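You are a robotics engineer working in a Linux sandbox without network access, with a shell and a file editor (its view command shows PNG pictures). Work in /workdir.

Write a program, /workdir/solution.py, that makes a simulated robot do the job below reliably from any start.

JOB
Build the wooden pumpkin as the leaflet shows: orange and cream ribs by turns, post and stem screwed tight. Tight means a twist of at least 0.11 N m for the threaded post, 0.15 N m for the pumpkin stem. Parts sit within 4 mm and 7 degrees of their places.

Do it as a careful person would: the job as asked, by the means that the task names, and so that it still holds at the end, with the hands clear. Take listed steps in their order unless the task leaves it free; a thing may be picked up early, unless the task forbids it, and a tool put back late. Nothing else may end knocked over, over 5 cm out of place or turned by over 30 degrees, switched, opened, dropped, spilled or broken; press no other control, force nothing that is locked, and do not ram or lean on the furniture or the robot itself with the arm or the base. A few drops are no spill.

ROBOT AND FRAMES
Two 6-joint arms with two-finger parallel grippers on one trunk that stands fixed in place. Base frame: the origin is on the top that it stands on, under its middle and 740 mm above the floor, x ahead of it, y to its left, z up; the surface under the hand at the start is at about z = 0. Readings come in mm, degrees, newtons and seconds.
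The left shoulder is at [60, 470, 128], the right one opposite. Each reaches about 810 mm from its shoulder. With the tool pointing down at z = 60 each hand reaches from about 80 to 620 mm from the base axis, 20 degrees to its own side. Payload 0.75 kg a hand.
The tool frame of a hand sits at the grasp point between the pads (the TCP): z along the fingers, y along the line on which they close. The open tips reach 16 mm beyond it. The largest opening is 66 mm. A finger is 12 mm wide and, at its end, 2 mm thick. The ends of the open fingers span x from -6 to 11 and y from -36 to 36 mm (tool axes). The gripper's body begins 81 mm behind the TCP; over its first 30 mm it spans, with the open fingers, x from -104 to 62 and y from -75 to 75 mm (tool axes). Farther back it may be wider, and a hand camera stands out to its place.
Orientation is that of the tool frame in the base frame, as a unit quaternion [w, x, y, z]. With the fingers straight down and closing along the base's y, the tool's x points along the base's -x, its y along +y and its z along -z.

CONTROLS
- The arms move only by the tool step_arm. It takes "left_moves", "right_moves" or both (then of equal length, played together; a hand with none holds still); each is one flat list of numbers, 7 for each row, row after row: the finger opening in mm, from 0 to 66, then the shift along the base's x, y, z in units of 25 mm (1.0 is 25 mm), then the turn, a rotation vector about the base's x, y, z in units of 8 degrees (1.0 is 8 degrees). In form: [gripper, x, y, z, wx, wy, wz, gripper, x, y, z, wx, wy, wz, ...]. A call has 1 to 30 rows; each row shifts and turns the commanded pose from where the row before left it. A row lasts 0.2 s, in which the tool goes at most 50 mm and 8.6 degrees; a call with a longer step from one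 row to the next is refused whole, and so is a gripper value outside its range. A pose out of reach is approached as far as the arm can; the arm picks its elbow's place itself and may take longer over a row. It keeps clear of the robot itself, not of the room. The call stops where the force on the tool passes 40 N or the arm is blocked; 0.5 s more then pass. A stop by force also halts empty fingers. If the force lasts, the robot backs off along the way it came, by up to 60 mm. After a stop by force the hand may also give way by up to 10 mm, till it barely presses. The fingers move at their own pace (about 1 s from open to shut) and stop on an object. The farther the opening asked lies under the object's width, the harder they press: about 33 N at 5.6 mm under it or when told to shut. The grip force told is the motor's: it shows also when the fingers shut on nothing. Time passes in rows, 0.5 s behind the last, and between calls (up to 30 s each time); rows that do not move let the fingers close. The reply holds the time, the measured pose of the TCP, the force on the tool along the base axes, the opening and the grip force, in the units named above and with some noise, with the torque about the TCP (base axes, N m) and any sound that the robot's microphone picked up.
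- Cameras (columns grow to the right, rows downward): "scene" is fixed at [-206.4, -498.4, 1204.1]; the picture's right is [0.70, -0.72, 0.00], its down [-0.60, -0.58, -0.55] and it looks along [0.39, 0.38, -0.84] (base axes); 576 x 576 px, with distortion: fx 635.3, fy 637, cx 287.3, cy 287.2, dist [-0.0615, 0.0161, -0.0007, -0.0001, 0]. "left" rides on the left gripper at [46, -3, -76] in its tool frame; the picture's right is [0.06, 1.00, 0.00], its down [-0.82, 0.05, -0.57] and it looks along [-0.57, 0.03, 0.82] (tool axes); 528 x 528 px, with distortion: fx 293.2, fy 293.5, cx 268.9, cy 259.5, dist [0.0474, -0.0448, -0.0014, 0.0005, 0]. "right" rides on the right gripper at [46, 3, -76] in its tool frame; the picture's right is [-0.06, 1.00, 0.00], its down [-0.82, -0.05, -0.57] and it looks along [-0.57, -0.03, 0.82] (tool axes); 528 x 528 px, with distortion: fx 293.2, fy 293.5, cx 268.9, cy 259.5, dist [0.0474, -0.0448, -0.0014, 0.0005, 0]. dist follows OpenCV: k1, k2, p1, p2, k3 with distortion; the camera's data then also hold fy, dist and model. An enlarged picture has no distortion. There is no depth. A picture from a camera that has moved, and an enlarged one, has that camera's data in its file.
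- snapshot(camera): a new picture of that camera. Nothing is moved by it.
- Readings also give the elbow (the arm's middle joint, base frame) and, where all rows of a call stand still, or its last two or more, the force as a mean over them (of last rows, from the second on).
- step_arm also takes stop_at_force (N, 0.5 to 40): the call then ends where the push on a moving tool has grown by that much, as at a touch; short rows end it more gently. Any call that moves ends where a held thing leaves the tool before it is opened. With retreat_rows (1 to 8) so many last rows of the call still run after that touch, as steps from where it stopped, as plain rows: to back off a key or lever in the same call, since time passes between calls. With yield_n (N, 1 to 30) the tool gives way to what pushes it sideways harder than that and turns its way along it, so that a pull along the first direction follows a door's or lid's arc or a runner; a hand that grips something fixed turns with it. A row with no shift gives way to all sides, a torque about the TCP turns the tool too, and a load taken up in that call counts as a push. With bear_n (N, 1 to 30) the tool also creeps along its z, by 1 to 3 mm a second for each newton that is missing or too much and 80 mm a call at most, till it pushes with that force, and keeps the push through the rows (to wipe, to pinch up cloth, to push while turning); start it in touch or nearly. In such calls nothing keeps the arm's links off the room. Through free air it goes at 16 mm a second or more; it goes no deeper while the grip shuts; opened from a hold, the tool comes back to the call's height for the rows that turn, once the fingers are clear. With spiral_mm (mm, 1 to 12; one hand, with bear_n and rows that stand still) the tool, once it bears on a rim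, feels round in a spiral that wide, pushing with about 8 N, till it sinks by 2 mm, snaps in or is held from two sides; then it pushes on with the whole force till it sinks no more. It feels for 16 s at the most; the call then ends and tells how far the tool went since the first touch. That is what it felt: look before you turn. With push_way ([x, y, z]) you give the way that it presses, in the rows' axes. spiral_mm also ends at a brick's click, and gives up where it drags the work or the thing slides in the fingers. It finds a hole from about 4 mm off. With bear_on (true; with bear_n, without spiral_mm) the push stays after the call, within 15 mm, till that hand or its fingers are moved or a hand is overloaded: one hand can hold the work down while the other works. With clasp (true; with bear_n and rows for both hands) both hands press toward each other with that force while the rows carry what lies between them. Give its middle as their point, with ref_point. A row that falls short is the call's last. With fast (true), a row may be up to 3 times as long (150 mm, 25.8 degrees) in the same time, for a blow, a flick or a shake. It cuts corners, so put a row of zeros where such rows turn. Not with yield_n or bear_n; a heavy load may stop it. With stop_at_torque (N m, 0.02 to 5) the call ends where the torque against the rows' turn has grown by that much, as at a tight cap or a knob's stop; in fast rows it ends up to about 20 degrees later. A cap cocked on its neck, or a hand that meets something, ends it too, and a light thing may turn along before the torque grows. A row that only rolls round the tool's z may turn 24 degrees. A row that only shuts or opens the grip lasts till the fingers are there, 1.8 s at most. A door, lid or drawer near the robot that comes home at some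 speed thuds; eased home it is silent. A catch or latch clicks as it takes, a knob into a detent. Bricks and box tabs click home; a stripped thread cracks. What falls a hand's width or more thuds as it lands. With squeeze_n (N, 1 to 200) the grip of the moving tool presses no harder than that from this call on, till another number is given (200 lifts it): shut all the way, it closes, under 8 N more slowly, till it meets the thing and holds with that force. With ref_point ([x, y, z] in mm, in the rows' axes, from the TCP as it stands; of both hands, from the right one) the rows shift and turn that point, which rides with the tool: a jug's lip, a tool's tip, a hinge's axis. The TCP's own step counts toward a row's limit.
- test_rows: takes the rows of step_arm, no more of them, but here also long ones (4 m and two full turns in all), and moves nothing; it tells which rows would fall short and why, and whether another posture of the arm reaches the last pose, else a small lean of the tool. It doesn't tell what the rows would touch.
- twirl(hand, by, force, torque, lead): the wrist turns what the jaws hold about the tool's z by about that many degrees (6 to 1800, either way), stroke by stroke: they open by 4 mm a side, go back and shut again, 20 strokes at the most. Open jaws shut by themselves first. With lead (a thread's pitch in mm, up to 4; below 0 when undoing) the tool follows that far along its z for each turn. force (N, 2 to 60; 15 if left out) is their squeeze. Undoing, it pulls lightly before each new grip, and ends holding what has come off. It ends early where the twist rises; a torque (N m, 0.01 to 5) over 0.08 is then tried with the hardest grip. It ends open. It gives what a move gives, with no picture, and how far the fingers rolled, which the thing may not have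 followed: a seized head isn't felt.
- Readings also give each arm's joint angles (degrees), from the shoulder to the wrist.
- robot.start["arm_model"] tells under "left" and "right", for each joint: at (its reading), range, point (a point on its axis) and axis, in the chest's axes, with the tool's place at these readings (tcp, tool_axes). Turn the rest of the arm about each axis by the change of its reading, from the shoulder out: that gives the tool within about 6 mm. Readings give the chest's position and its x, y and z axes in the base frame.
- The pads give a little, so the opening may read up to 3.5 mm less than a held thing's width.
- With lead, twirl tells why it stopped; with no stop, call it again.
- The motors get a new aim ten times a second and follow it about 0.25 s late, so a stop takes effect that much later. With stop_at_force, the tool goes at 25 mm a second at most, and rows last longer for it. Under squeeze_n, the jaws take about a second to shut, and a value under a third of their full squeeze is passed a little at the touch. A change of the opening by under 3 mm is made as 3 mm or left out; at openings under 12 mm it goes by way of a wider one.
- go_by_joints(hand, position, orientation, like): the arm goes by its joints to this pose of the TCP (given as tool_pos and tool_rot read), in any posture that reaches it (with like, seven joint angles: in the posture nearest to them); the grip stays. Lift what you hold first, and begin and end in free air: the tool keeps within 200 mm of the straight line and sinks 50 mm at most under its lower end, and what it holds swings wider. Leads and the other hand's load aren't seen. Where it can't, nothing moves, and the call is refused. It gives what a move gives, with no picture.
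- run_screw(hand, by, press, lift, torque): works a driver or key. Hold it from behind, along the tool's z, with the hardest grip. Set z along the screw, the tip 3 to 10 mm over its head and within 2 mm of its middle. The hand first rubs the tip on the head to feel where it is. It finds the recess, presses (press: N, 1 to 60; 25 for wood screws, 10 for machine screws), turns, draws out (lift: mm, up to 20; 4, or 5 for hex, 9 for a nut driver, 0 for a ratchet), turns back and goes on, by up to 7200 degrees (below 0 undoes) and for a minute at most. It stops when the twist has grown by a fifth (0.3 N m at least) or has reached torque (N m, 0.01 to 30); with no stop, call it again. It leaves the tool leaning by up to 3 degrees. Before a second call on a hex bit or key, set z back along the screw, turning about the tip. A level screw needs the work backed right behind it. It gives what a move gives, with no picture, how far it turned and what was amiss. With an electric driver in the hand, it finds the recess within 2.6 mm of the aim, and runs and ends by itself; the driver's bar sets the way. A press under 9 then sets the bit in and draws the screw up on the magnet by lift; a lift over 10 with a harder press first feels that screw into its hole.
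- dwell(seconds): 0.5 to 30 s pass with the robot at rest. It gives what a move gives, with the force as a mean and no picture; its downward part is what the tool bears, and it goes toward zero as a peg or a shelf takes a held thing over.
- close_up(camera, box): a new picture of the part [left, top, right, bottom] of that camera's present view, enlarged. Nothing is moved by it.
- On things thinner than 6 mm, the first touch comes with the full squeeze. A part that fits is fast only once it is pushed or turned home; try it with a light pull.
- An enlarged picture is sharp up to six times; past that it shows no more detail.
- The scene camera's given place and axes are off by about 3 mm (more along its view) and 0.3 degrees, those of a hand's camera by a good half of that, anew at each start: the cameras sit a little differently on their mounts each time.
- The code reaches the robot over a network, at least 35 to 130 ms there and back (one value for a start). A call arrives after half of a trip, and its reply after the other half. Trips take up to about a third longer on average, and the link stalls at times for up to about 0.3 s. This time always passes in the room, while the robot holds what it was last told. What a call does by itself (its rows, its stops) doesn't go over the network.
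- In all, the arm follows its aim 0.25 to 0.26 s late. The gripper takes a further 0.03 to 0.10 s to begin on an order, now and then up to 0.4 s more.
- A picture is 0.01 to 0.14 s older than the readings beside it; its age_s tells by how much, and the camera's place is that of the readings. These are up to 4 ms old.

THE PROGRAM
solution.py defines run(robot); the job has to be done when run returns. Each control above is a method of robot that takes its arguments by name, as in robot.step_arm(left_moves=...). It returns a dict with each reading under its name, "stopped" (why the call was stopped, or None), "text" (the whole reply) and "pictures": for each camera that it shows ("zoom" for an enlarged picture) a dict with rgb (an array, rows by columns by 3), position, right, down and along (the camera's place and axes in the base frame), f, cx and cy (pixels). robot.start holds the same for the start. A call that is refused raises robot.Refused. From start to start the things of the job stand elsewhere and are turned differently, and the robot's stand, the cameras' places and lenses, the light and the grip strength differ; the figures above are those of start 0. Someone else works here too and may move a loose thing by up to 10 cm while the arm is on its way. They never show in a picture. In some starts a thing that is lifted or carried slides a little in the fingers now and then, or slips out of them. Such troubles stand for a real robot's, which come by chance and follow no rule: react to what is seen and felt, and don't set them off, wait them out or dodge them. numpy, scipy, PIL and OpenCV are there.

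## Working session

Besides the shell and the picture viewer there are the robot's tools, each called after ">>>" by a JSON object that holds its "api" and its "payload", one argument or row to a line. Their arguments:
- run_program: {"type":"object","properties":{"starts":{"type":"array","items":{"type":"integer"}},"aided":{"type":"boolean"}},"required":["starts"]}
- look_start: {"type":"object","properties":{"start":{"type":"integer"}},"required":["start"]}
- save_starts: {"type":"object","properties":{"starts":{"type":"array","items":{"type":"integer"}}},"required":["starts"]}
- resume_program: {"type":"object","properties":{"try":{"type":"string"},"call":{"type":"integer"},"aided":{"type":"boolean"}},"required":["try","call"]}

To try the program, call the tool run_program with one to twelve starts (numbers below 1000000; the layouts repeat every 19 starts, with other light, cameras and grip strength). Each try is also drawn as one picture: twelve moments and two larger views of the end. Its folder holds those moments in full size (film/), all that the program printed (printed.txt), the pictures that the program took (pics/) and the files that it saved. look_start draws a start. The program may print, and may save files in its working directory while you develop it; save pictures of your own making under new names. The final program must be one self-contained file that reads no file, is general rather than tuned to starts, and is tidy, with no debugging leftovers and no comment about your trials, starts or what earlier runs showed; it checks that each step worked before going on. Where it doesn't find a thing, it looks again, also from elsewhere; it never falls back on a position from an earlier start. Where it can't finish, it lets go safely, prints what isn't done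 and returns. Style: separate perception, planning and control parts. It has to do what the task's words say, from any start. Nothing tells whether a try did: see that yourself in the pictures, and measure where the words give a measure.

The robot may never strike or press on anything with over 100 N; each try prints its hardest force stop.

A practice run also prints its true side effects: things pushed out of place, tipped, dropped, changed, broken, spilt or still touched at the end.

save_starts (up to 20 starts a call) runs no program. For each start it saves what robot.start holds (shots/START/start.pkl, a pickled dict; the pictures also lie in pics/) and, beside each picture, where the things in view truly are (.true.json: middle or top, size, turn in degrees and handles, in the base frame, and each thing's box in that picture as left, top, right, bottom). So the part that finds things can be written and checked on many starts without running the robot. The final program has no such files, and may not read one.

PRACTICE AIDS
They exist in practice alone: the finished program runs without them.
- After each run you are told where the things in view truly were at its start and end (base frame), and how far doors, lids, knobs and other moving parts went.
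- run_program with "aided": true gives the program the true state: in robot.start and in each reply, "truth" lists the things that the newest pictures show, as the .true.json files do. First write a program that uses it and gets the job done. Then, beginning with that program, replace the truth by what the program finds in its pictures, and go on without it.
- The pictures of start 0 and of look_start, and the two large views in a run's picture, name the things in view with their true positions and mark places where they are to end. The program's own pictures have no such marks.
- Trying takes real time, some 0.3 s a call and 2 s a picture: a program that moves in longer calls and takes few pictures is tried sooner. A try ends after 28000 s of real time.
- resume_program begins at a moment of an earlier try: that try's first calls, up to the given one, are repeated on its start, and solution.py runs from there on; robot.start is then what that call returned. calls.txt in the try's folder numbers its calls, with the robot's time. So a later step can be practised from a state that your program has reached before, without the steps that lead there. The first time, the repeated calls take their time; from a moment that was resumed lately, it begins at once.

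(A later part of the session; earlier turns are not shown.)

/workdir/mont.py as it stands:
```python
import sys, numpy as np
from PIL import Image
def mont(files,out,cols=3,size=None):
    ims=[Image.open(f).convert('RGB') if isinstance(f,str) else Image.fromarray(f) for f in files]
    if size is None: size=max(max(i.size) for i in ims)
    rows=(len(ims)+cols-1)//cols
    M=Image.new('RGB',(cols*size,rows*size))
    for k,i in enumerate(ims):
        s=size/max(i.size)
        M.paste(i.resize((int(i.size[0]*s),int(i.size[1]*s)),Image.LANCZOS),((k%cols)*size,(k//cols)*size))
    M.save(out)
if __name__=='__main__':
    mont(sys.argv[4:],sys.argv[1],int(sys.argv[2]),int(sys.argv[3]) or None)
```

>>> {"api": "run_program", "payload": {
  "starts": [11,12,13,14,15,16,17,18],
  "aided": true
}}

```text
start 11: the program ran to its end; ended at 1536 s after 1197 calls; force stops 0; side effects: none; picture: runs/041_start11/film.png
truly, at the start (base frame, mm): round pumpkin base middle [252.0, -4.0, 19.0], turned -76.0 degrees; orange rib middle [429.0, 399.0, 78.0], turned 176.0 degrees; cream rib middle [423.0, 312.0, 78.0], turned 176.0 degrees; orange rib middle [426.0, 356.0, 78.0], turned 176.0 degrees; cream rib middle [560.0, -272.0, 78.0], turned -179.0 degrees; orange rib middle [560.0, -228.0, 78.0], turned -179.0 degrees; cream rib middle [419.0, 268.0, 78.0], turned 176.0 degrees; orange rib middle [561.0, -316.0, 78.0], turned -179.0 degrees; cream rib middle [562.0, -360.0, 78.0], turned -179.0 degrees; green crown middle [255.0, 207.0, 11.0], turned -126.0 degrees; wooden leaf middle [340.0, -223.0, 43.0], turned 177.0 degrees; wooden leaf middle [338.0, -267.0, 43.0], turned 177.0 degrees; threaded post middle [410.0, 224.0, 81.0], turned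 86.0 degrees; pumpkin stem middle [256.0, -161.0, 22.0], turned 83.0 degrees; long rib rack middle [416.0, 312.0, 11.0], turned -94.0 degrees; leaf block middle [362.0, -246.0, 11.0], turned -93.0 degrees
truly, at the end (base frame, mm): round pumpkin base middle [254.0, -5.0, 19.0], turned -77.0 degrees; orange rib middle [192.0, -19.0, 80.0], turned -167.0 degrees; cream rib middle [200.0, 28.0, 80.0], turned 147.0 degrees; orange rib middle [239.0, 57.0, 80.0], turned 103.0 degrees; cream rib middle [308.0, -39.0, 80.0], turned -32.0 degrees; orange rib middle [268.0, -67.0, 80.0], turned -77.0 degrees; cream rib middle [285.0, 50.0, 80.0], turned 58.0 degrees; orange rib middle [315.0, 9.0, 80.0], turned 13.0 degrees; cream rib middle [220.0, -59.0, 80.0], turned -122.0 degrees; green crown middle [254.0, -5.0, 153.0], turned -76.0 degrees; wooden leaf middle [265.0, -48.0, 184.0], turned -76.0 degrees; wooden leaf middle [244.0, 38.0, 184.0], turned 104.0 degrees; threaded post middle [254.0, -5.0, 99.0], turned 134.0 degrees; pumpkin stem middle [254.0, -5.0, 186.0], turned 64.0 degrees; leaf pane middle [330.0, -889.0, 66.0], turned 0.0 degrees; leaf pane middle [330.0, -937.0, 66.0], turned 0.0 degrees
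BUILT
[]

start 12: the program ran to its end; ended at 1504 s after 1238 calls; force stops 0; side effects: none; picture: runs/041_start12/film.png
truly, at the start (base frame, mm): round pumpkin base middle [236.0, -41.0, 19.0], turned -71.0 degrees; orange rib middle [451.0, 400.0, 78.0], turned -156.0 degrees; cream rib middle [487.0, 319.0, 78.0], turned -156.0 degrees; orange rib middle [469.0, 360.0, 78.0], turned -156.0 degrees; cream rib middle [437.0, -299.0, 78.0], turned 171.0 degrees; orange rib middle [444.0, -256.0, 78.0], turned 171.0 degrees; cream rib middle [505.0, 279.0, 78.0], turned -156.0 degrees; orange rib middle [430.0, -342.0, 78.0], turned 171.0 degrees; cream rib middle [423.0, -386.0, 78.0], turned 171.0 degrees; green crown middle [307.0, 140.0, 11.0], turned -59.0 degrees; wooden leaf middle [168.0, -264.0, 43.0], turned -163.0 degrees; wooden leaf middle [181.0, -306.0, 43.0], turned -163.0 degrees; threaded post middle [517.0, 236.0, 81.0], turned 114.0 degrees; pumpkin stem middle [287.0, -211.0, 22.0], turned 84.0 degrees; short rib rack middle [427.0, -320.0, 11.0], turned -99.0 degrees; long rib rack middle [481.0, 317.0, 11.0], turned -66.0 degrees
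truly, at the end (base frame, mm): round pumpkin base middle [236.0, -44.0, 19.0], turned -72.0 degrees; orange rib middle [265.0, 13.0, 80.0], turned 63.0 degrees; cream rib middle [217.0, 17.0, 80.0], turned 108.0 degrees; orange rib middle [180.0, -15.0, 80.0], turned 153.0 degrees; cream rib middle [256.0, -104.0, 80.0], turned -72.0 degrees; orange rib middle [207.0, -100.0, 80.0], turned -117.0 degrees; cream rib middle [296.0, -24.0, 80.0], turned 18.0 degrees; orange rib middle [292.0, -73.0, 80.0], turned -27.0 degrees; cream rib middle [176.0, -63.0, 80.0], turned -162.0 degrees; green crown middle [236.0, -43.0, 153.0], turned -120.0 degrees; wooden leaf middle [213.0, -81.0, 184.0], turned -120.0 degrees; wooden leaf middle [258.0, -5.0, 184.0], turned 59.0 degrees; threaded post middle [236.0, -44.0, 99.0], turned -131.0 degrees; pumpkin stem middle [236.0, -44.0, 186.0], turned 141.0 degrees; leaf block middle [196.0, -277.0, 11.0], turned -73.0 degrees; short rib rack middle [424.0, -320.0, 11.0], turned -100.0 degrees
BUILT
[]

start 13: the program ran to its end; ended at 1530 s after 1179 calls; force stops 0; side effects: none; picture: runs/041_start13/film.png
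truly, at the start (base frame, mm): round pumpkin base middle [215.0, -22.0, 19.0], turned -99.0 degrees; orange rib middle [389.0, 449.0, 78.0], turned -155.0 degrees; cream rib middle [427.0, 369.0, 78.0], turned -155.0 degrees; orange rib middle [408.0, 409.0, 78.0], turned -155.0 degrees; cream rib middle [478.0, -256.0, 78.0], turned -152.0 degrees; orange rib middle [457.0, -217.0, 78.0], turned -152.0 degrees; cream rib middle [446.0, 329.0, 78.0], turned -155.0 degrees; orange rib middle [499.0, -295.0, 78.0], turned -152.0 degrees; cream rib middle [519.0, -334.0, 78.0], turned -152.0 degrees; green crown middle [372.0, 173.0, 11.0], turned -118.0 degrees; wooden leaf middle [138.0, -204.0, 43.0], turned -174.0 degrees; wooden leaf middle [143.0, -247.0, 43.0], turned -174.0 degrees; threaded post middle [458.0, 287.0, 81.0], turned 115.0 degrees; pumpkin stem middle [371.0, -104.0, 22.0], turned 93.0 degrees; long rib rack middle [421.0, 366.0, 11.0], turned -65.0 degrees; short rib rack middle [482.0, -279.0, 11.0], turned -62.0 degrees
truly, at the end (base frame, mm): round pumpkin base middle [216.0, -24.0, 19.0], turned -101.0 degrees; orange rib middle [230.0, 38.0, 80.0], turned 79.0 degrees; cream rib middle [269.0, 11.0, 80.0], turned 35.0 degrees; orange rib middle [154.0, -13.0, 80.0], turned 169.0 degrees; cream rib middle [164.0, -60.0, 80.0], turned -146.0 degrees; orange rib middle [205.0, -87.0, 80.0], turned -100.0 degrees; cream rib middle [179.0, 27.0, 80.0], turned 124.0 degrees; orange rib middle [278.0, -38.0, 80.0], turned -11.0 degrees; cream rib middle [252.0, -77.0, 80.0], turned -56.0 degrees; green crown middle [216.0, -24.0, 153.0], turned -100.0 degrees; wooden leaf middle [321.0, -401.0, 19.0], turned 12.0 degrees; wooden leaf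 middle [247.0, 203.0, 3.0], turned -16.0 degrees; threaded post middle [216.0, -24.0, 99.0], turned -171.0 degrees; pumpkin stem middle [216.0, -24.0, 186.0], turned 47.0 degrees; leaf pane middle [280.0, -889.0, 66.0], turned 0.0 degrees; long rib rack middle [421.0, 366.0, 11.0], turned -65.0 degrees
Trouble: the leaf does not show in the right hand.
Trouble: the leaf does not show in the right hand.
Trouble: the leaf does not show in the right hand.
Trouble: the leaf does not show in the right hand.
Trouble: the leaf does not show in the right hand.
Trouble: the leaf does not show in the right hand.
Trouble: the leaf does not show in the right hand.
Trouble: the right hand has no room to hold the leaf.
NOT DONE: leaf 1, leaf 2, the last look
[]

start 14: the program ran to its end; ended at 1510 s after 1167 calls; force stops 0; side effects: none; picture: runs/041_start14/film.png
truly, at the start (base frame, mm): round pumpkin base middle [191.0, -55.0, 19.0], turned -65.0 degrees; orange rib middle [418.0, 409.0, 78.0], turned 149.0 degrees; cream rib middle [373.0, 334.0, 78.0], turned 149.0 degrees; orange rib middle [396.0, 372.0, 78.0], turned 149.0 degrees; cream rib middle [517.0, -235.0, 78.0], turned -175.0 degrees; orange rib middle [513.0, -192.0, 78.0], turned -175.0 degrees; cream rib middle [351.0, 296.0, 78.0], turned 149.0 degrees; orange rib middle [521.0, -279.0, 78.0], turned -175.0 degrees; cream rib middle [525.0, -323.0, 78.0], turned -175.0 degrees; green crown middle [244.0, 136.0, 11.0], turned -98.0 degrees; wooden leaf middle [151.0, -233.0, 43.0], turned 169.0 degrees; wooden leaf middle [142.0, -276.0, 43.0], turned 169.0 degrees; threaded post middle [322.0, 262.0, 81.0], turned 59.0 degrees; pumpkin stem middle [240.0, -229.0,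 22.0], turned 103.0 degrees; short rib rack middle [512.0, -258.0, 11.0], turned -85.0 degrees; long rib rack middle [368.0, 337.0, 11.0], turned -121.0 degrees
truly, at the end (base frame, mm): round pumpkin base middle [191.0, -54.0, 19.0], turned -65.0 degrees; orange rib middle [131.0, -33.0, 80.0], turned 161.0 degrees; cream rib middle [248.0, -27.0, 80.0], turned 25.0 degrees; orange rib middle [212.0, 5.0, 80.0], turned 70.0 degrees; cream rib middle [164.0, 3.0, 80.0], turned 115.0 degrees; orange rib middle [251.0, -76.0, 80.0], turned -20.0 degrees; cream rib middle [134.0, -81.0, 80.0], turned -155.0 degrees; orange rib middle [169.0, -114.0, 80.0], turned -110.0 degrees; cream rib middle [218.0, -112.0, 80.0], turned -65.0 degrees; green crown middle [191.0, -55.0, 153.0], turned -108.0 degrees; wooden leaf middle [177.0, -97.0, 184.0], turned -108.0 degrees; wooden leaf middle [205.0, -13.0, 184.0], turned 72.0 degrees; threaded post middle [191.0, -54.0, 99.0], turned 161.0 degrees; pumpkin stem middle [191.0, -54.0, 186.0], turned 77.0 degrees; leaf block middle [170.0, -259.0, 11.0], turned -101.0 degrees
BUILT
[]

start 15: the program ran to its end; ended at 1398 s after 1188 calls; force stops 0; side effects: none; picture: runs/041_start15/film.png
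truly, at the start (base frame, mm): round pumpkin base middle [262.0, -48.0, 19.0], turned -70.0 degrees; orange rib middle [487.0, 412.0, 78.0], turned 157.0 degrees; cream rib middle [452.0, 331.0, 78.0], turned 157.0 degrees; orange rib middle [469.0, 372.0, 78.0], turned 157.0 degrees; cream rib middle [519.0, -261.0, 78.0], turned 178.0 degrees; orange rib middle [520.0, -217.0, 78.0], turned 178.0 degrees; cream rib middle [435.0, 291.0, 78.0], turned 157.0 degrees; orange rib middle [517.0, -305.0, 78.0], turned 178.0 degrees; cream rib middle [515.0, -349.0, 78.0], turned 178.0 degrees; green crown middle [249.0, 149.0, 11.0], turned -99.0 degrees; wooden leaf middle [130.0, -311.0, 43.0], turned -158.0 degrees; threaded post middle [411.0, 253.0, 81.0], turned 67.0 degrees; pumpkin stem middle [185.0, -228.0, 22.0], turned 102.0 degrees; short rib rack middle [511.0, -283.0, 11.0], turned -92.0 degrees; leaf block middle [160.0, -323.0, 11.0], turned -68.0 degrees; long rib rack middle [446.0, 334.0, 11.0], turned -113.0 degrees
truly, at the end (base frame, mm): round pumpkin base middle [263.0, -49.0, 19.0], turned -71.0 degrees; orange rib middle [284.0, -109.0, 80.0], turned -71.0 degrees; cream rib middle [206.0, -21.0, 80.0], turned 154.0 degrees; orange rib middle [243.0, 11.0, 80.0], turned 109.0 degrees; cream rib middle [236.0, -106.0, 80.0], turned -116.0 degrees; orange rib middle [323.0, -28.0, 80.0], turned 19.0 degrees; cream rib middle [291.0, 8.0, 80.0], turned 64.0 degrees; orange rib middle [203.0, -69.0, 80.0], turned -161.0 degrees; cream rib middle [320.0, -77.0, 80.0], turned -26.0 degrees; green crown middle [263.0, -48.0, 153.0], turned -73.0 degrees; wooden leaf middle [275.0, -90.0, 184.0], turned -73.0 degrees; wooden leaf middle [250.0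, -6.0, 184.0], turned 107.0 degrees; threaded post middle [263.0, -49.0, 99.0], turned -85.0 degrees; pumpkin stem middle [263.0, -49.0, 186.0], turned 111.0 degrees; turkey wing middle [267.0, 820.0, 27.0], turned -180.0 degrees; leaf pane middle [280.0, -939.0, 66.0], turned 0.0 degrees
Trouble: the right arm refused a move: moves must be a list of 7 to 210 entries.
BUILT
[]

start 16: the program ran to its end; ended at 1154 s after 939 calls; force stops 0; side effects: none; picture: runs/041_start16/film.png
truly, at the start (base frame, mm): round pumpkin base middle [278.0, -58.0, 19.0], turned -108.0 degrees; orange rib middle [389.0, 409.0, 78.0], turned -170.0 degrees; cream rib middle [404.0, 323.0, 78.0], turned -170.0 degrees; orange rib middle [397.0, 366.0, 78.0], turned -170.0 degrees; cream rib middle [477.0, -346.0, 78.0], turned -158.0 degrees; orange rib middle [461.0, -305.0, 78.0], turned -158.0 degrees; cream rib middle [412.0, 280.0, 78.0], turned -170.0 degrees; orange rib middle [493.0, -387.0, 78.0], turned -158.0 degrees; cream rib middle [509.0, -428.0, 78.0], turned -158.0 degrees; green crown middle [234.0, 175.0, 11.0], turned -101.0 degrees; wooden leaf middle [283.0, -324.0, 43.0], turned -158.0 degrees; wooden leaf middle [300.0, -365.0, 43.0], turned -158.0 degrees; threaded post middle [414.0, 235.0, 81.0], turned 100.0 degrees; pumpkin stem middle [277.0, -226.0, 22.0], turned 116.0 degrees; short rib rack middle [479.0, -369.0, 11.0], turned -68.0 degrees; leaf block middle [313.0, -336.0, 11.0], turned -68.0 degrees
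truly, at the end (base frame, mm): round pumpkin base middle [278.0, -58.0, 19.0], turned -108.0 degrees; cream rib middle [307.0, -114.0, 80.0], turned -63.0 degrees; orange rib middle [218.0, -39.0, 80.0], turned 162.0 degrees; cream rib middle [334.0, -29.0, 80.0], turned 27.0 degrees; orange rib middle [259.0, -118.0, 80.0], turned -108.0 degrees; cream rib middle [251.0, -1.0, 80.0], turned 117.0 degrees; orange rib middle [339.0, -77.0, 80.0], turned -18.0 degrees; cream rib middle [222.0, -87.0, 80.0], turned -153.0 degrees; wooden leaf middle [283.0, -324.0, 43.0], turned -158.0 degrees; wooden leaf middle [300.0, -365.0, 43.0], turned -158.0 degrees; pumpkin stem middle [277.0, -226.0, 22.0], turned 116.0 degrees; leaf block middle [313.0, -336.0, 11.0], turned -68.0 degrees; short rib rack middle [477.0, -369.0, 11.0], turned -69.0 degrees; turkey head middle [465.0, 820.0, 55.0], turned -90.0 degrees; turkey wing middle [267.0, 820.0, 27.0], turned -180.0 degrees; turkey feet middle [386.0, 830.0, 25.0], turned -90.0 degrees
Trouble: the cream rib does not sit right.
Trouble: the stem is not where it was.
m
    self.mount(world.stem, world.post, [STEM_SEAT])
    ~~~~~~~~~~^^^^^^^^^^^^^^^^^^^^^^^^^^^^^^^^^^^^^
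  File "solution.py", line 2089, in mount
    arm = self.fetch(part, [onto.world() @ seat for seat in seats])
  File "solution.py", line 1979, in fetch
    self.pick(part, route[0])
    ~~~~~~~~~^^^^^^^^^^^^^^^^
  File "solution.py", line 2404, in g
    try: return f(s,*a,**k)
                ~^^^^^^^^^^
  File "solution.py", line 1946, in pick
    self.reach_for(arm, part, leg.grasp)
    ~~~~~~~~~~~~~~^^^^^^^^^^^^^^^^^^^^^^
  File "solution.py", line 1935, in reach_for
    self.inspect(arm, part, self.planner.hold(arm, part, grasp, [part.world()], LIFT).joints[1])
    ~~~~~~~~~~~~^^^^^^^^^^^^^^^^^^^^^^^^^^^^^^^^^^^^^^^^^^^^^^^^^^^^^^^^^^^^^^^^^^^^^^^^^^^^^^^^
  File "solution.py", line 1917, in inspect
    if self.eyes.look_at(arm, part):
       ~~~~~~~~~~~~~~~~~^^^^^^^^^^^
  File "solution.py", line 1611, in look_at
    views = [camera.view(points) for camera in [self.cameras[arm]] + [self.scene] * carrier.askew]
                                                                     ~~~~~~~~~~~~~^~~~~~~~~~~~~~~
TypeError: can't multiply sequence by non-int of type 'numpy.bool'

[]

start 17: the program ran to its end; ended at 710 s after 443 calls; force stops 0; side effects: none; picture: runs/041_start17/film.png
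truly, at the start (base frame, mm): round pumpkin base middle [258.0, -1.0, 19.0], turned -123.0 degrees; orange rib middle [484.0, 471.0, 78.0], turned 174.0 degrees; cream rib middle [475.0, 383.0, 78.0], turned 174.0 degrees; orange rib middle [480.0, 427.0, 78.0], turned 174.0 degrees; cream rib middle [506.0, -329.0, 78.0], turned -157.0 degrees; orange rib middle [489.0, -289.0, 78.0], turned -157.0 degrees; cream rib middle [471.0, 339.0, 78.0], turned 174.0 degrees; orange rib middle [523.0, -370.0, 78.0], turned -157.0 degrees; cream rib middle [540.0, -411.0, 78.0], turned -157.0 degrees; green crown middle [318.0, 236.0, 11.0], turned -111.0 degrees; wooden leaf middle [181.0, -233.0, 43.0], turned -149.0 degrees; wooden leaf middle [204.0, -271.0, 43.0], turned -149.0 degrees; threaded post middle [460.0, 296.0, 81.0], turned 84.0 degrees; pumpkin stem middle [345.0, -178.0, 22.0], turned 95.0 degrees; short rib rack middle [508.0, -352.0, 11.0], turned -67.0 degrees; leaf block middle [212.0, -240.0, 11.0], turned -59.0 degrees
truly, at the end (base frame, mm): round pumpkin base middle [258.0, -1.0, 19.0], turned -123.0 degrees; orange rib middle [484.0, 471.0, 78.0], turned 174.0 degrees; cream rib middle [475.0, 383.0, 78.0], turned 174.0 degrees; orange rib middle [480.0, 427.0, 78.0], turned 174.0 degrees; cream rib middle [506.0, -329.0, 78.0], turned -157.0 degrees; orange rib middle [489.0, -289.0, 78.0], turned -157.0 degrees; cream rib middle [471.0, 339.0, 78.0], turned 174.0 degrees; orange rib middle [523.0, -370.0, 78.0], turned -157.0 degrees; cream rib middle [540.0, -411.0, 78.0], turned -157.0 degrees; green crown middle [318.0, 236.0, 11.0], turned -111.0 degrees; wooden leaf middle [181.0, -233.0, 43.0], turned -149.0 degrees; wooden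 leaf middle [204.0, -271.0, 43.0], turned -149.0 degrees; threaded post middle [460.0, 296.0, 81.0], turned 84.0 degrees; pumpkin stem middle [345.0, -178.0, 22.0], turned 95.0 degrees; leaf pane middle [330.0, -889.0, 66.0], turned 0.0 degrees; leaf pane middle [330.0, -937.0, 66.0], turned 0.0 degrees
Trouble: the base is not to be seen.
Trouble: the base is not to be seen.
Trouble: the base is not to be seen.
Trouble: the base is not to be seen.
Trouble: the base is not to be seen.
Trouble: the base is not to be seen.
Trouble: the base is not to be seen.
NOT DONE: finding the parts, the post, orange rib 1, orange rib 2, orange rib 3, orange rib 4, cream rib 1, cream rib 2, cream rib 3, cream rib 4, the crown, the stem, lining up the crown, leaf 1, leaf 2, the last look
[]

start 18: the program ran to its end; ended at 1335 s after 1062 calls; force stops 0; side effects: none; picture: runs/041_start18/film.png
truly, at the start (base frame, mm): round pumpkin base middle [188.0, 44.0, 19.0], turned -106.0 degrees; orange rib middle [400.0, 390.0, 78.0], turned -167.0 degrees; cream rib middle [420.0, 304.0, 78.0], turned -167.0 degrees; orange rib middle [410.0, 347.0, 78.0], turned -167.0 degrees; cream rib middle [423.0, -301.0, 78.0], turned 146.0 degrees; orange rib middle [448.0, -265.0, 78.0], turned 146.0 degrees; cream rib middle [430.0, 261.0, 78.0], turned -167.0 degrees; orange rib middle [398.0, -337.0, 78.0], turned 146.0 degrees; cream rib middle [373.0, -373.0, 78.0], turned 146.0 degrees; green crown middle [156.0, 246.0, 11.0], turned -118.0 degrees; wooden leaf middle [152.0, -240.0, 43.0], turned -165.0 degrees; wooden leaf middle [163.0, -283.0, 43.0], turned -165.0 degrees; threaded post middle [434.0, 217.0, 81.0], turned 103.0 degrees; pumpkin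 stem middle [226.0, -137.0, 22.0], turned 91.0 degrees; short rib rack middle [405.0, -315.0, 11.0], turned -124.0 degrees; long rib rack middle [414.0, 302.0, 11.0], turned -77.0 degrees
truly, at the end (base frame, mm): round pumpkin base middle [188.0, 44.0, 19.0], turned -106.0 degrees; orange rib middle [170.0, -17.0, 80.0], turned -105.0 degrees; cream rib middle [157.0, 99.0, 80.0], turned 119.0 degrees; orange rib middle [205.0, 105.0, 80.0], turned 74.0 degrees; cream rib middle [217.0, -12.0, 80.0], turned -61.0 degrees; orange rib middle [249.0, 27.0, 80.0], turned -15.0 degrees; cream rib middle [243.0, 75.0, 80.0], turned 29.0 degrees; orange rib middle [126.0, 61.0, 80.0], turned 164.0 degrees; cream rib middle [132.0, 13.0, 80.0], turned -151.0 degrees; green crown middle [188.0, 43.0, 153.0], turned -107.0 degrees; wooden leaf middle [152.0, -240.0, 43.0], turned -165.0 degrees; wooden leaf middle [163.0, -283.0, 43.0], turned -165.0 degrees; threaded post middle [188.0, 44.0, 99.0], turned 179.0 degrees; pumpkin stem middle [188.0, 44.0, 186.0], turned 65.0 degrees; leaf pane middle [280.0, -839.0, 66.0], turned 0.0 degrees; leaf pane middle [280.0, -887.0, 66.0], turned 0.0 degrees
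Trouble: no hand can take the leaf to its place.
Trouble: no hand can take the leaf to its place.
Trouble: no hand can take the leaf to its place.
Trouble: no hand can take the leaf to its place.
Trouble: no hand can take the leaf to its place.
Trouble: no hand can take the leaf to its place.
Trouble: no hand can take the leaf to its place.
NOT DONE: leaf 1, leaf 2, the last look
[]
```

```bash
cd /workdir; head -30 runs/041_start17/log.txt | cut -c1-200; ls runs/041_start17/pics | head -5; echo; grep -n -B6 -A3 "refused" runs/041_start15/log.txt | cut -c1-200 | head -30
```

```text
[  0     0s cpu   0]       TRUE round pumpkin base (258, -1, 19, -123, 0)
[  0     0s cpu   0]       TRUE green crown (318, 236, 11, -111, 0)
[  0     0s cpu   0]       TRUE threaded post (460, 296, 81, 84, 0)
[  0     0s cpu   0]       TRUE pumpkin stem (345, -178, 22, 95, 0)
[  7    10s cpu   8]   fit f0007_1 base:0.07 | base[ 0.  -0.3 -0.   0.   0.  11.9]
[  7    10s cpu   8]    confirm ['scene'] base 0.0  [0. 0. 0.] 0
[  8    10s cpu  11]   fit f0008_2 rack:0.48 rib:0.93 rib:0.94 rib:0.91 rib:0.93 | orange rib[ 0.2  0.8 -0.5 -0.2  0.3  0.3]
[  8    10s cpu  11]    confirm ['scene'] short rack 0.84  [ 504.09 -352.85   -0.  ] 0
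[  9    10s cpu  11]   fit f0009_3 stem:0.79 | stem[ 0.3 -0.1  0.  -0.  -0.   7.3]
[  9    10s cpu  11]    confirm ['scene'] stem 0.79  [ 341.55 -181.58    0.  ] 0
[  9    10s cpu  11]    SPOT scene stem  [ 342. -182.   22.] 0 true ([345.0, -178.0, 22.0], 0, [0.0, 44.0])
[ 10    10s cpu  14]   fit f0010_4 rack:0.58 rib:0.92 rib:0.93 rib:0.92 rib:0.93 post:0.89 | orange rib[-0.1  0.2 -0.9 -1.5  0.5  0.1] orange rib[-0.2  0.2 -0.9 -1.2  0.6  0.1] cream rib[ 0.2  0.3 -1.
[ 10    10s cpu  14]    confirm ['scene'] long rack 0.86  [462.3  375.36  -0.  ] 0
[ 11    10s cpu  15]   fit f0011_5 block:0.46 leaf:0.89 leaf:0.88 | leaf block[ 0.2  1.5 -0.   0.   0.   0.4] leaf[-0.4  0.4 -0.  -0.2  2.1 -0.6] leaf[-0.   0.1 -0.  -0.1  2.5 -0.8]
[ 11    10s cpu  15]    confirm ['scene'] leaf block 0.74  [ 210.11 -243.36   -0.  ] 0
[ 12    10s cpu  15]   fit f0012_6 crown:0.48 | crown[ -0.4   3.7   0.   -0.   -0.  -26.8]
[ 12    10s cpu  15]   fit f0012_7 crown:0.48 | 
[ 12    10s cpu  15]   fit f0012_8 crown:0.66 | crown[ 2.5 -2.2 -0.  -0.   0.  -2.3]
[ 12    10s cpu  15]   fit f0012_9 crown:0.76 | 
[ 12    10s cpu  15]    confirm ['scene'] crown 0.77  [312.61 228.04  -0.  ] 0
[ 12    10s cpu  15]    SPOT scene crown  [313. 228.  10.] 0 true ([318.0, 236.0, 11.0], 0, [0.0, 21.0])
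[ 16    31s cpu  15]   fit f0016_10 base:0.06 | base[ 0.  -0.3 -0.   0.   0.  11.9]
[ 16    31s cpu  15]    confirm ['scene'] base 0.0  [0. 0. 0.] 0
[ 20    36s cpu  15]   fit f0020_11 base:0.07 | base[ 0.  -0.3 -0.   0.   0.  11.9]
[ 20    36s cpu  15]    confirm ['scene'] base 0.0  [0. 0. 0.] 0
Trouble: the base is not to be seen.
[ 20    36s cpu  15] recover
[ 20    36s cpu  15] withdraw left
[ 20    36s cpu  15] withdraw right
[ 22    42s cpu  15] take_stock
000_left.json
000_left.png
000_right.json
000_right.png
000_scene.json

271-[389   497s cpu  28]    ROUTE orange rib [('right', 1.3, [-8.0, 0.0, 117.0], 0)]
272-[389   497s cpu  28] pick orange rib
273-[391   502s cpu  28]   fit f0391_75 rack:0.85 rib:0.89 rib:0.39 rib:0.48 rib:0.00 | short rack[ 0.4  2.3 -0.   0.   0.   0.3] cream rib[-0.1  0.1  0.   1.9  1.1  0.5] orange rib[-0.2 -0.2  0.2  1.
274-[394   506s cpu  28]   fit f0394_76 rack:0.91 rib:0.84 rib:0.89 rib:0.84 rib:0.77 | short rack[-0.3  2.  -0.  -0.   0.   0.2] orange rib[ 0.   0.5 -0.2  0.8 -0.1 -0.3] cream rib[-0.2 -0.   0.1 -1.
275-[400   513s cpu  28]    took 5.4 22.2
276-[407   520s cpu  28] hover right base
277:[408   526s cpu  29] TROUBLE in hover : the right arm refused a move: moves must be a list of 7 to 210 entries
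278:Trouble: the right arm refused a move: moves must be a list of 7 to 210 entries.
279-[408   526s cpu  29] recover
280-[408   526s cpu  29] withdraw left
281-[409   528s cpu  29] withdraw right
```

```bash
cd /workdir && sed -n '/CHECKPOINT s12/,$p' runs/041_start13/log.txt | cut -c1-230 | head -60
```

```text
[1058  1293s cpu  70] CHECKPOINT s12 call 1058
[1058  1293s cpu  70]    ROUTE leaf [('right', 3.9, [20.0, 0.0, 35.0], 20)]
[1058  1293s cpu  70] pick leaf
[1060  1297s cpu  71]   fit f1060_144 block:0.82 leaf:0.91 leaf:0.93 | leaf block[ 2.5  0.9 -0.  -0.   0.   0.1] leaf[ 0.4 -0.1  0.7 -0.1 -0.   0. ] right[-0.5 -0.4 -1.2 -0.1  0.1  0. ]
[1063  1303s cpu  71]   fit f1063_145 block:0.84 leaf:0.89 leaf:0.87 | leaf[0.1 0.2 0.1 0.2 0.8 0.3] right[-0.2  0.  -0.8 -0.3  0.   0.1]
[1074  1315s cpu  71]    took 4.6 21.7
[1081  1322s cpu  71] hover right crown
[1087  1332s cpu  71]       TRUE pumpkin stem (216, -24, 186, 47, 0)
[1087  1332s cpu  72]   fit f1087_146 leaf:0.73/0.85/0.86 base:0.00/0.00/0.14 rib:0.17/0.79/0.26 rib:0.80/0.23/0.00 rib:0.43/0.82/0.83 rib:0.58/0.68/0.24 rib:0.75/0.00/0.00 rib:0.85/0.08/0.00 rib:0.00/0.82/0.00 rib:0.09/0.42/0.00 
[1087  1332s cpu  72]    gauge [-19.63  14.64  32.36] [ 1.05 -2.75  0.55] sup 0.84 [ 0.95 -0.33 -0.02 -0.72  0.66  0.79]
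[1090  1337s cpu  72]       TRUE pumpkin stem (216, -24, 186, 46, 0)
[1093  1340s cpu  72]       TRUE pumpkin stem (216, -25, 186, 47, 0)
[1100  1344s cpu  72]   fit f1100_147 leaf:0.15/0.21/0.28 base:0.20/0.00/0.33 rib:0.27/0.15/0.00 rib:0.86/0.21/0.00 rib:0.11/0.35/0.31 rib:0.52/0.06/0.23 rib:0.79/0.00/0.00 rib:0.88/0.19/0.00 rib:0.00/0.58/0.00 rib:0.27/0.11/0.00 
[1100  1344s cpu  73]   fit f1100_148 leaf:0.09/0.17/0.27 base:0.20/0.00/0.33 rib:0.32/0.15/0.00 rib:0.86/0.25/0.00 rib:0.38/0.38/0.31 rib:0.78/0.03/0.40 rib:0.78/0.00/0.00 rib:0.88/0.19/0.00 rib:0.00/0.55/0.00 rib:0.33/0.00/0.00 
[1100  1344s cpu  73]   fit f1100_149 leaf:0.17/0.15/0.30 base:0.27/0.00/0.33 rib:0.28/0.17/0.00 rib:0.86/0.23/0.00 rib:0.11/0.38/0.32 rib:0.79/0.00/0.40 rib:0.78/0.00/0.00 rib:0.88/0.22/0.00 rib:0.00/0.58/0.00 rib:0.27/0.18/0.00 
[1100  1344s cpu  73]    gauge [-2.41 -5.22 25.66] [-0.52 12.44 -1.07] sup 0.21 [-1.11  0.01  0.11 -0.26 11.09  0.18]
[1100  1344s cpu  73] TROUBLE in hover : the leaf does not show in the right hand
Trouble: the leaf does not show in the right hand.
[1100  1344s cpu  73] recover
[1100  1344s cpu  73] withdraw left
[1100  1344s cpu  73] withdraw right
[1103  1358s cpu  74] take_stock
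[1104  1358s cpu  74]   fit f1104_150 base:0.89 rib:0.39 rib:0.89 rib:0.88 rib:0.85 rib:0.86 rib:0.92 rib:0.86 rib:0.91 post:0.85 crown:0.80 stem:0.88 | cream rib[-0.  -0.  -0.1 -0.   0.3  0.7] cream rib[-0.3  0.1  0.9  1.  -0.  -
[1104  1358s cpu  74]    confirm ['scene'] base 0.83  [214.97 -26.42  24.  ] 0
[1105  1358s cpu  74]   fit f1105_151 rack:0.71 | long rack[-0.4 -2.7 -0.   0.   0.  -0. ]
[1105  1358s cpu  74]    confirm ['scene'] long rack 0.71  [422.4  363.93  -0.  ] 0
[1106  1358s cpu  74]   fit f1106_152 rack:0.66 | short rack[-4.6 -1.6 -0.   0.   0.  -0.5]
[1106  1358s cpu  74]    confirm ['scene'] short rack 0.66  [ 478.57 -282.62   -0.  ] 0
[1106  1358s cpu  74]    ROUTE leaf [('right', 2.0, [19.0, -0.0, 35.0], 31)]
[1106  1358s cpu  74] hover right crown
[1111  1370s cpu  75]   fit f1111_153 leaf:0.23/0.17/0.37 base:0.33/0.00/0.11 rib:0.35/0.15/0.00 rib:0.88/0.18/0.00 rib:0.69/0.50/0.66 rib:0.81/0.00/0.78 rib:0.83/0.00/0.00 rib:0.88/0.15/0.00 rib:0.31/0.49/0.00 rib:0.64/0.36/0.00 
[1111  1370s cpu  76]   fit f1111_154 leaf:0.08/0.12/0.23 base:0.38/0.00/0.11 rib:0.32/0.15/0.00 rib:0.88/0.18/0.00 rib:0.74/0.47/0.66 rib:0.76/0.03/0.78 rib:0.79/0.00/0.00 rib:0.88/0.15/0.00 rib:0.36/0.49/0.00 rib:0.65/0.00/0.00 
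[1111  1370s cpu  76]   fit f1111_155 leaf:0.15/0.27/0.40 base:0.33/0.00/0.11 rib:0.33/0.18/0.00 rib:0.88/0.18/0.00 rib:0.75/0.49/0.66 rib:0.79/0.03/0.77 rib:0.80/0.00/0.00 rib:0.88/0.12/0.00 rib:0.43/0.49/0.00 rib:0.67/0.40/0.00 
[1111  1370s cpu  76]    gauge [-1.93  6.26 14.88] [-2.83 -6.55  2.11] sup 0.29 [-2.09  0.95 -0.84  1.54  4.76 -2.99]
[1111  1370s cpu  76] TROUBLE in hover : the leaf does not show in the right hand
Trouble: the leaf does not show in the right hand.
[1111  1370s cpu  76] recover
[1111  1370s cpu  76] withdraw left
[1111  1370s cpu  76] withdraw right
[1114  1383s cpu  76] take_stock
[1115  1383s cpu  77]   fit f1115_156 base:0.89 rib:0.40 rib:0.85 rib:0.86 rib:0.88 rib:0.89 rib:0.92 rib:0.85 rib:0.90 post:0.88 crown:0.88 stem:0.88 | orange rib[-0.1  0.1  0.3  0.8 -0.1 -0.5] cream rib[-0.1  0.1  0.5 -0.2  0.2 
[1115  1383s cpu  77]    confirm ['scene'] base 0.84  [217.14 -27.15  24.  ] 0
[1116  1383s cpu  77]   fit f1116_157 rack:0.70 | long rack[-1.6  2.3 -0.   0.   0.  -0. ]
[1116  1383s cpu  77]    confirm ['scene'] long rack 0.7  [424.79 362.49  -0.  ] 0
[1117  1383s cpu  77]   fit f1117_158 rack:0.65 | short rack[-1.5  1.3 -0.   0.   0.  -0. ]
[1117  1383s cpu  77]    confirm ['scene'] short rack 0.65  [ 480.54 -283.13   -0.  ] 0
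[1117  1383s cpu  77]    ROUTE leaf [('right', 1.8, [18.0, -1.0, 33.0], 25)]
[1117  1383s cpu  77] hover right crown
[1122  1395s cpu  78]   fit f1122_159 leaf:0.18/0.16/0.44 base:0.27/0.00/0.57 rib:0.22/0.21/0.00 rib:0.88/0.10/0.00 rib:0.68/0.47/0.73 rib:0.81/0.06/0.81 rib:0.79/0.00/0.00 rib:0.88/0.08/0.00 rib:0.38/0.49/0.00 rib:0.58/0.13/0.00 
[1122  1395s cpu  78]   fit f1122_160 leaf:0.11/0.19/0.36 base:0.27/0.00/0.62 rib:0.20/0.20/0.00 rib:0.88/0.10/0.00 rib:0.63/0.47/0.71 rib:0.81/0.03/0.80 rib:0.79/0.00/0.00 rib:0.88/0.08/0.00 rib:0.38/0.49/0.00 rib:0.60/0.19/0.00 
[1122  1395s cpu  79]   fit f1122_161 leaf:0.19/0.22/0.48 base:0.27/0.00/0.62 rib:0.20/0.25/0.00 rib:0.88/0.10/0.00 rib:0.74/0.46/0.72 rib:0.83/0.07/0.80 rib:0.79/0.00/0.00 rib:0.88/0.08/0.00 rib:0.38/0.49/0.00 rib:0.60/0.23/0.00 
[1122  1395s cpu  79]    gauge [-2.12  4.45 12.65] [ 1.19 -4.91 -0.82] sup 0.29 [-3.28  0.74  0.06  0.82  0.26 -2.43]
[1122  1395s cpu  79] TROUBLE in hover : the leaf does not show in the right hand
Trouble: the leaf does not show in the right hand.
[1122  1395s cpu  79] recover
[1122  1395s cpu  79] withdraw left
[1122  1395s cpu  79] withdraw right
[1123  1399s cpu  79] NOTE step_arm heard : thud
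[1125  1409s cpu  79] take_stock
[1126  1409s cpu  79]   fit f1126_162 base:0.89 rib:0.82 rib:0.85 rib:0.88 rib:0.91 rib:0.88 rib:0.88 rib:0.85 rib:0.89 post:0.93 crown:0.88 stem:0.92 | orange rib[-0.1 -0.3  0.1  1.7 -0.3 -0.2] orange rib[-0.  -0.   0.2  0.4  0.1
```

```bash
cd /workdir && sed -n 1080,1102p runs/041_start13/calls.txt | cut -c1-200; python3 -c "
import cv2,numpy as np
a=cv2.imread('runs/041_start13/f1087_146.jpg'); b=cv2.imread('runs/041_start13/f1100_147.jpg')
cv2.imwrite('m.jpg',np.vstack([a,b]))"
```

```text
1080 1320.8 s step_arm
1081 1322.2 s step_arm
1082 1326.1 s step_arm
1083 1330.0 s step_arm
1084 1332.5 s step_arm
1085 1332.6 s close_up
1086 1332.7 s close_up
1087 1332.8 s close_up
1088 1335.3 s step_arm
1089 1336.3 s step_arm
1090 1337.4 s step_arm
1091 1338.4 s step_arm
1092 1339.4 s step_arm
1093 1340.4 s step_arm
1094 1341.4 s step_arm
1095 1342.4 s step_arm
1096 1343.4 s step_arm
1097 1344.4 s step_arm
1098 1344.5 s close_up
1099 1344.6 s close_up
1100 1344.7 s close_up
1101 1347.8 s step_arm
1102 1352.9 s step_arm
```

View /workdir/m.jpg

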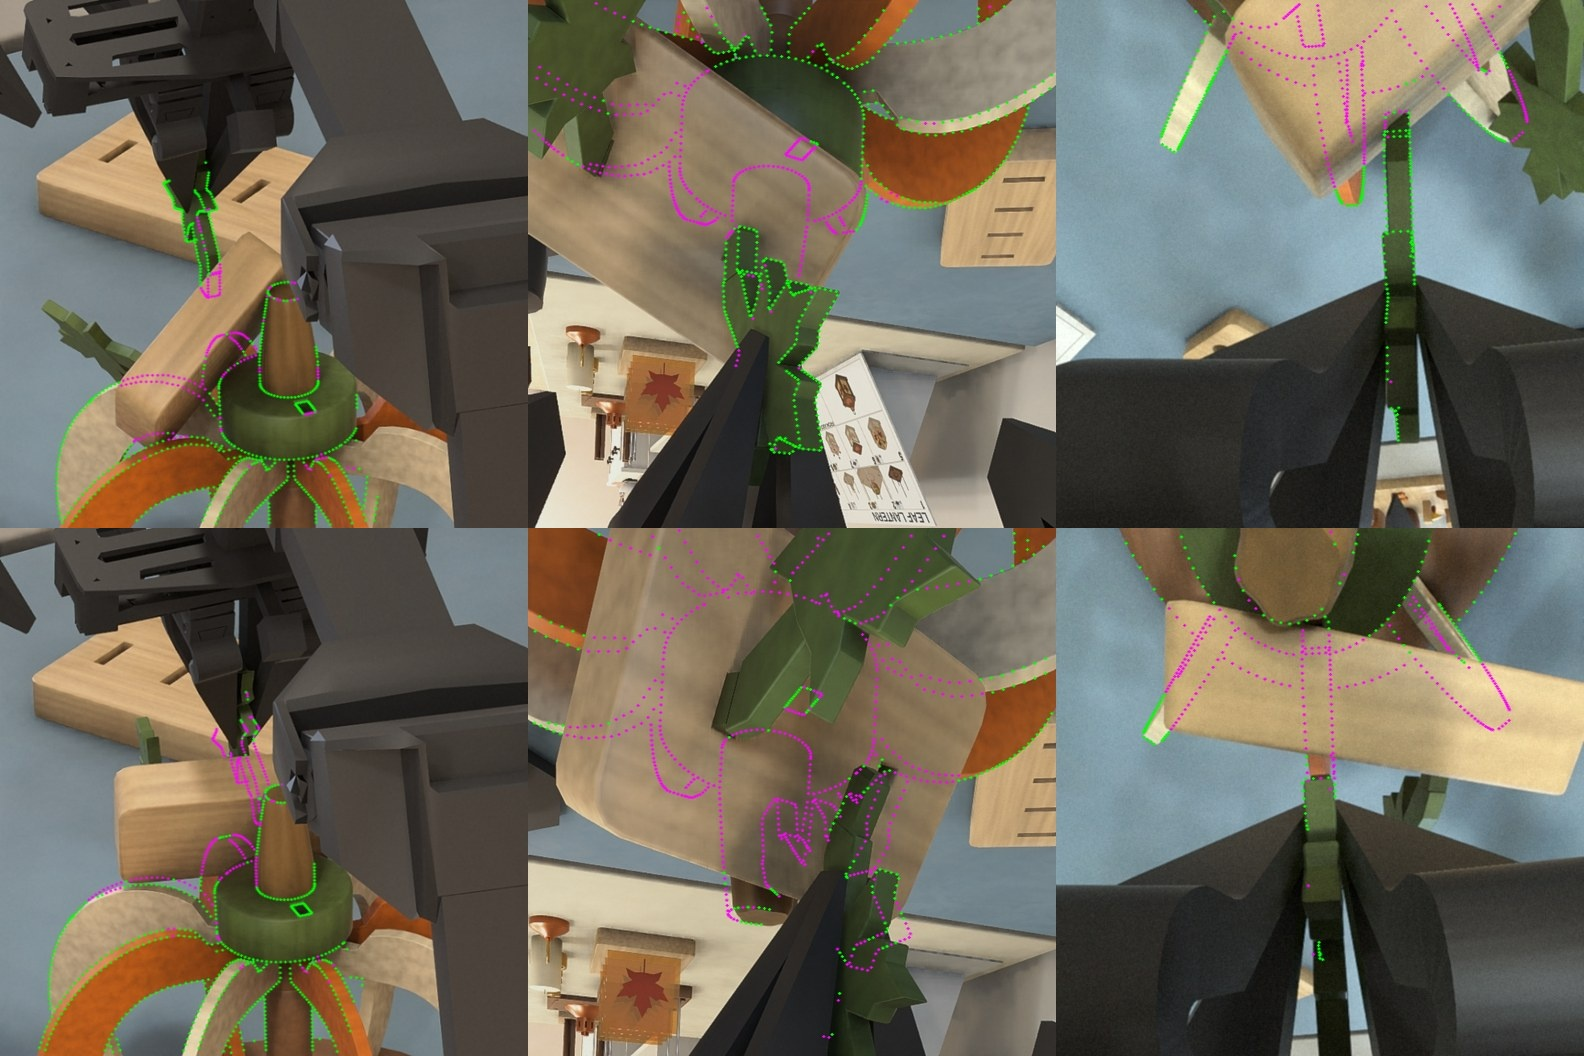

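```bash
cd /workdir && ls runs/041_start17/pics | sed -n 1,30p | tr '\n' ' '; python3 mont.py m.jpg 3 520 $(ls runs/041_start17/pics/*scene.png | sed -n 2,3p) $(ls runs/041_start17/pics/*zoom.png | head -1); grep -n -B8 -A22 "does not sit right\.$" runs/041_start16/log.txt | cut -c1-210
```

```text
000_left.json 000_left.png 000_right.json 000_right.png 000_scene.json 000_scene.png 006_scene.json 006_scene.png 007_scene.json 007_scene.png 008_zoom.json 008_zoom.png 010_zoom.json 010_zoom.png 011_zoom.json 011_zoom.png 012_zoom.json 012_zoom.png 014_zoom.json 014_zoom.png 015_zoom.json 015_zoom.png 019_scene.json 019_scene.png 020_zoom.json 020_zoom.png 023_scene.json 023_scene.png 024_zoom.json 024_zoom.png 382-[751   923s cpu  47]    gauge [1.9  3.09 5.02] [-0.23  0.46  0.02] sup 0.86 [ 0.34 -0.28  0.48 -0.73 -5.52 -0.02]
383-[765   937s cpu  47]    pressed 15.8 calls 14 [ 3.   6.7 14.1] [0.22 0.61 0.4  0.04 0.08 0.29]
384-[768   937s cpu  47]   fit f0768_118 rib:0.00/0.80/0.85 base:0.69/0.56/0.79 rib:0.00/0.78/0.00 rib:0.77/0.84/0.80 rib:0.82/0.86/0.00 rib:0.20/0.92/0.00 rib:0.00/0.83/0.84 rib:0.59/0.20/0.00 rib:0.77/0.00/0.
385-[768   937s cpu  47]    gauge [  0.01   1.   -14.98] [-0.15 -0.19  0.1 ] sup 0.88 [ 0.08 -0.09  0.12 -0.02 -3.91 -0.26]
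386-[768   937s cpu  47] release right
387-[774   941s cpu  48]   fit f0774_119 rib:0.00/0.74/0.83 base:0.70/0.53/0.77 rib:0.00/0.75/0.00 rib:0.77/0.78/0.85 rib:0.80/0.87/0.33 rib:0.00/0.92/0.00 rib:0.00/0.83/0.90 rib:0.71/0.20/0.00 rib:0.64/0.00/0.
388-[774   941s cpu  48]    gauge [  1.42   3.57 -15.46] [-0.82  1.46  0.61] sup 0.85
389-[774   941s cpu  48]    OFFSEAT cream rib [-2.49 -2.3   0.53 -0.82  1.46  0.61]
390:Trouble: the cream rib does not sit right.
391-[774   941s cpu  48] recover
392-[774   941s cpu  48] withdraw left
393-[774   941s cpu  48] withdraw right
394-[778   958s cpu  48] take_stock
395-[779   958s cpu  49]   fit f0779_120 base:0.71 rib:0.81 rib:0.90 rib:0.79 rib:0.90 rib:0.89 rib:0.89 rib:0.93 post:0.89 | orange rib[ 0.3  0.1  0.4 -0.  -0.5  0.8]
396-[779   958s cpu  49]    confirm ['scene'] base 0.86  [271.53 -59.19  24.  ] 0
397-[780   958s cpu  49]   fit f0780_121 rack:0.95 | long rack[-3.9 -3.2 -0.   0.  -0.  -0.2]
398-[780   958s cpu  49]    confirm ['scene'] long rack 0.95  [390.27 322.78  -0.  ] 0
399-[781   958s cpu  49]   fit f0781_122 crown:0.90 | crown[-1.4  1.9 -0.   0.   0.  -0. ]
400-[781   958s cpu  49]    confirm ['scene'] crown 0.9  [227.22 174.77  -0.  ] 0
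401-[781   958s cpu  49]    ROUTE cream rib [('right', 1.6, [-8.0, 0.0, 117.0], 10)]
402-[781   958s cpu  49] pick cream rib
403-[785   966s cpu  49]   fit f0785_123 rib:0.92/0.00 | cream rib[ 3.6  1.4  1.2  0.3 -1.2 -0.3]
404-[789   972s cpu  49]   fit f0789_124 rib:0.93/0.00 | cream rib[-1.3  0.3  1.5  0.1  1.9  0. ]
405-[800   984s cpu  49]    took 5.2 24.1
406-[807   991s cpu  49] hover right base
407-[812   998s cpu  50]   fit f0812_125 rib:0.00/0.86/0.79 base:0.72/0.50/0.77 rib:0.00/0.79/0.00 rib:0.83/0.80/0.89 rib:0.79/0.89/0.00 rib:0.60/0.90/0.00 rib:0.00/0.83/0.84 rib:0.72/0.20/0.00 rib:0.73/0.00/0.
408-[812   998s cpu  50]    gauge [ 2.6   2.95 14.59] [-0.45 -0.83 -0.16] sup 0.87 [-3.55 -0.27  3.51 -0.57  1.24 -0.17]
409-[818  1002s cpu  51]   fit f0818_126 rib:0.00/0.91/0.79 base:0.69/0.58/0.77 rib:0.00/0.79/0.00 rib:0.84/0.79/0.84 rib:0.78/0.89/0.00 rib:0.66/0.89/0.00 rib:0.00/0.84/0.82 rib:0.69/0.18/0.00 rib:0.67/0.00/0.
410-[818  1002s cpu  51]    gauge [-0.81 -1.07 15.86] [ 0.25 -1.59 -0.68] sup 0.89 [-3.69 -0.28  3.5  -0.51  1.33 -0.18]
411-[824  1006s cpu  51]   fit f0824_127 rib:0.00/0.92/0.86 base:0.64/0.58/0.77 rib:0.00/0.79/0.00 rib:0.79/0.79/0.87 rib:0.78/0.89/0.00 rib:0.39/0.90/0.00 rib:0.00/0.84/0.86 rib:0.72/0.27/0.00 rib:0.73/0.00/0.
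412-[824  1006s cpu  51]    gauge [ 0.08 -0.69 15.62] [ 0.33 -0.4   0.27] sup 0.93 [-3.8  -0.23  3.07 -0.42  1.42 -0.15]
```

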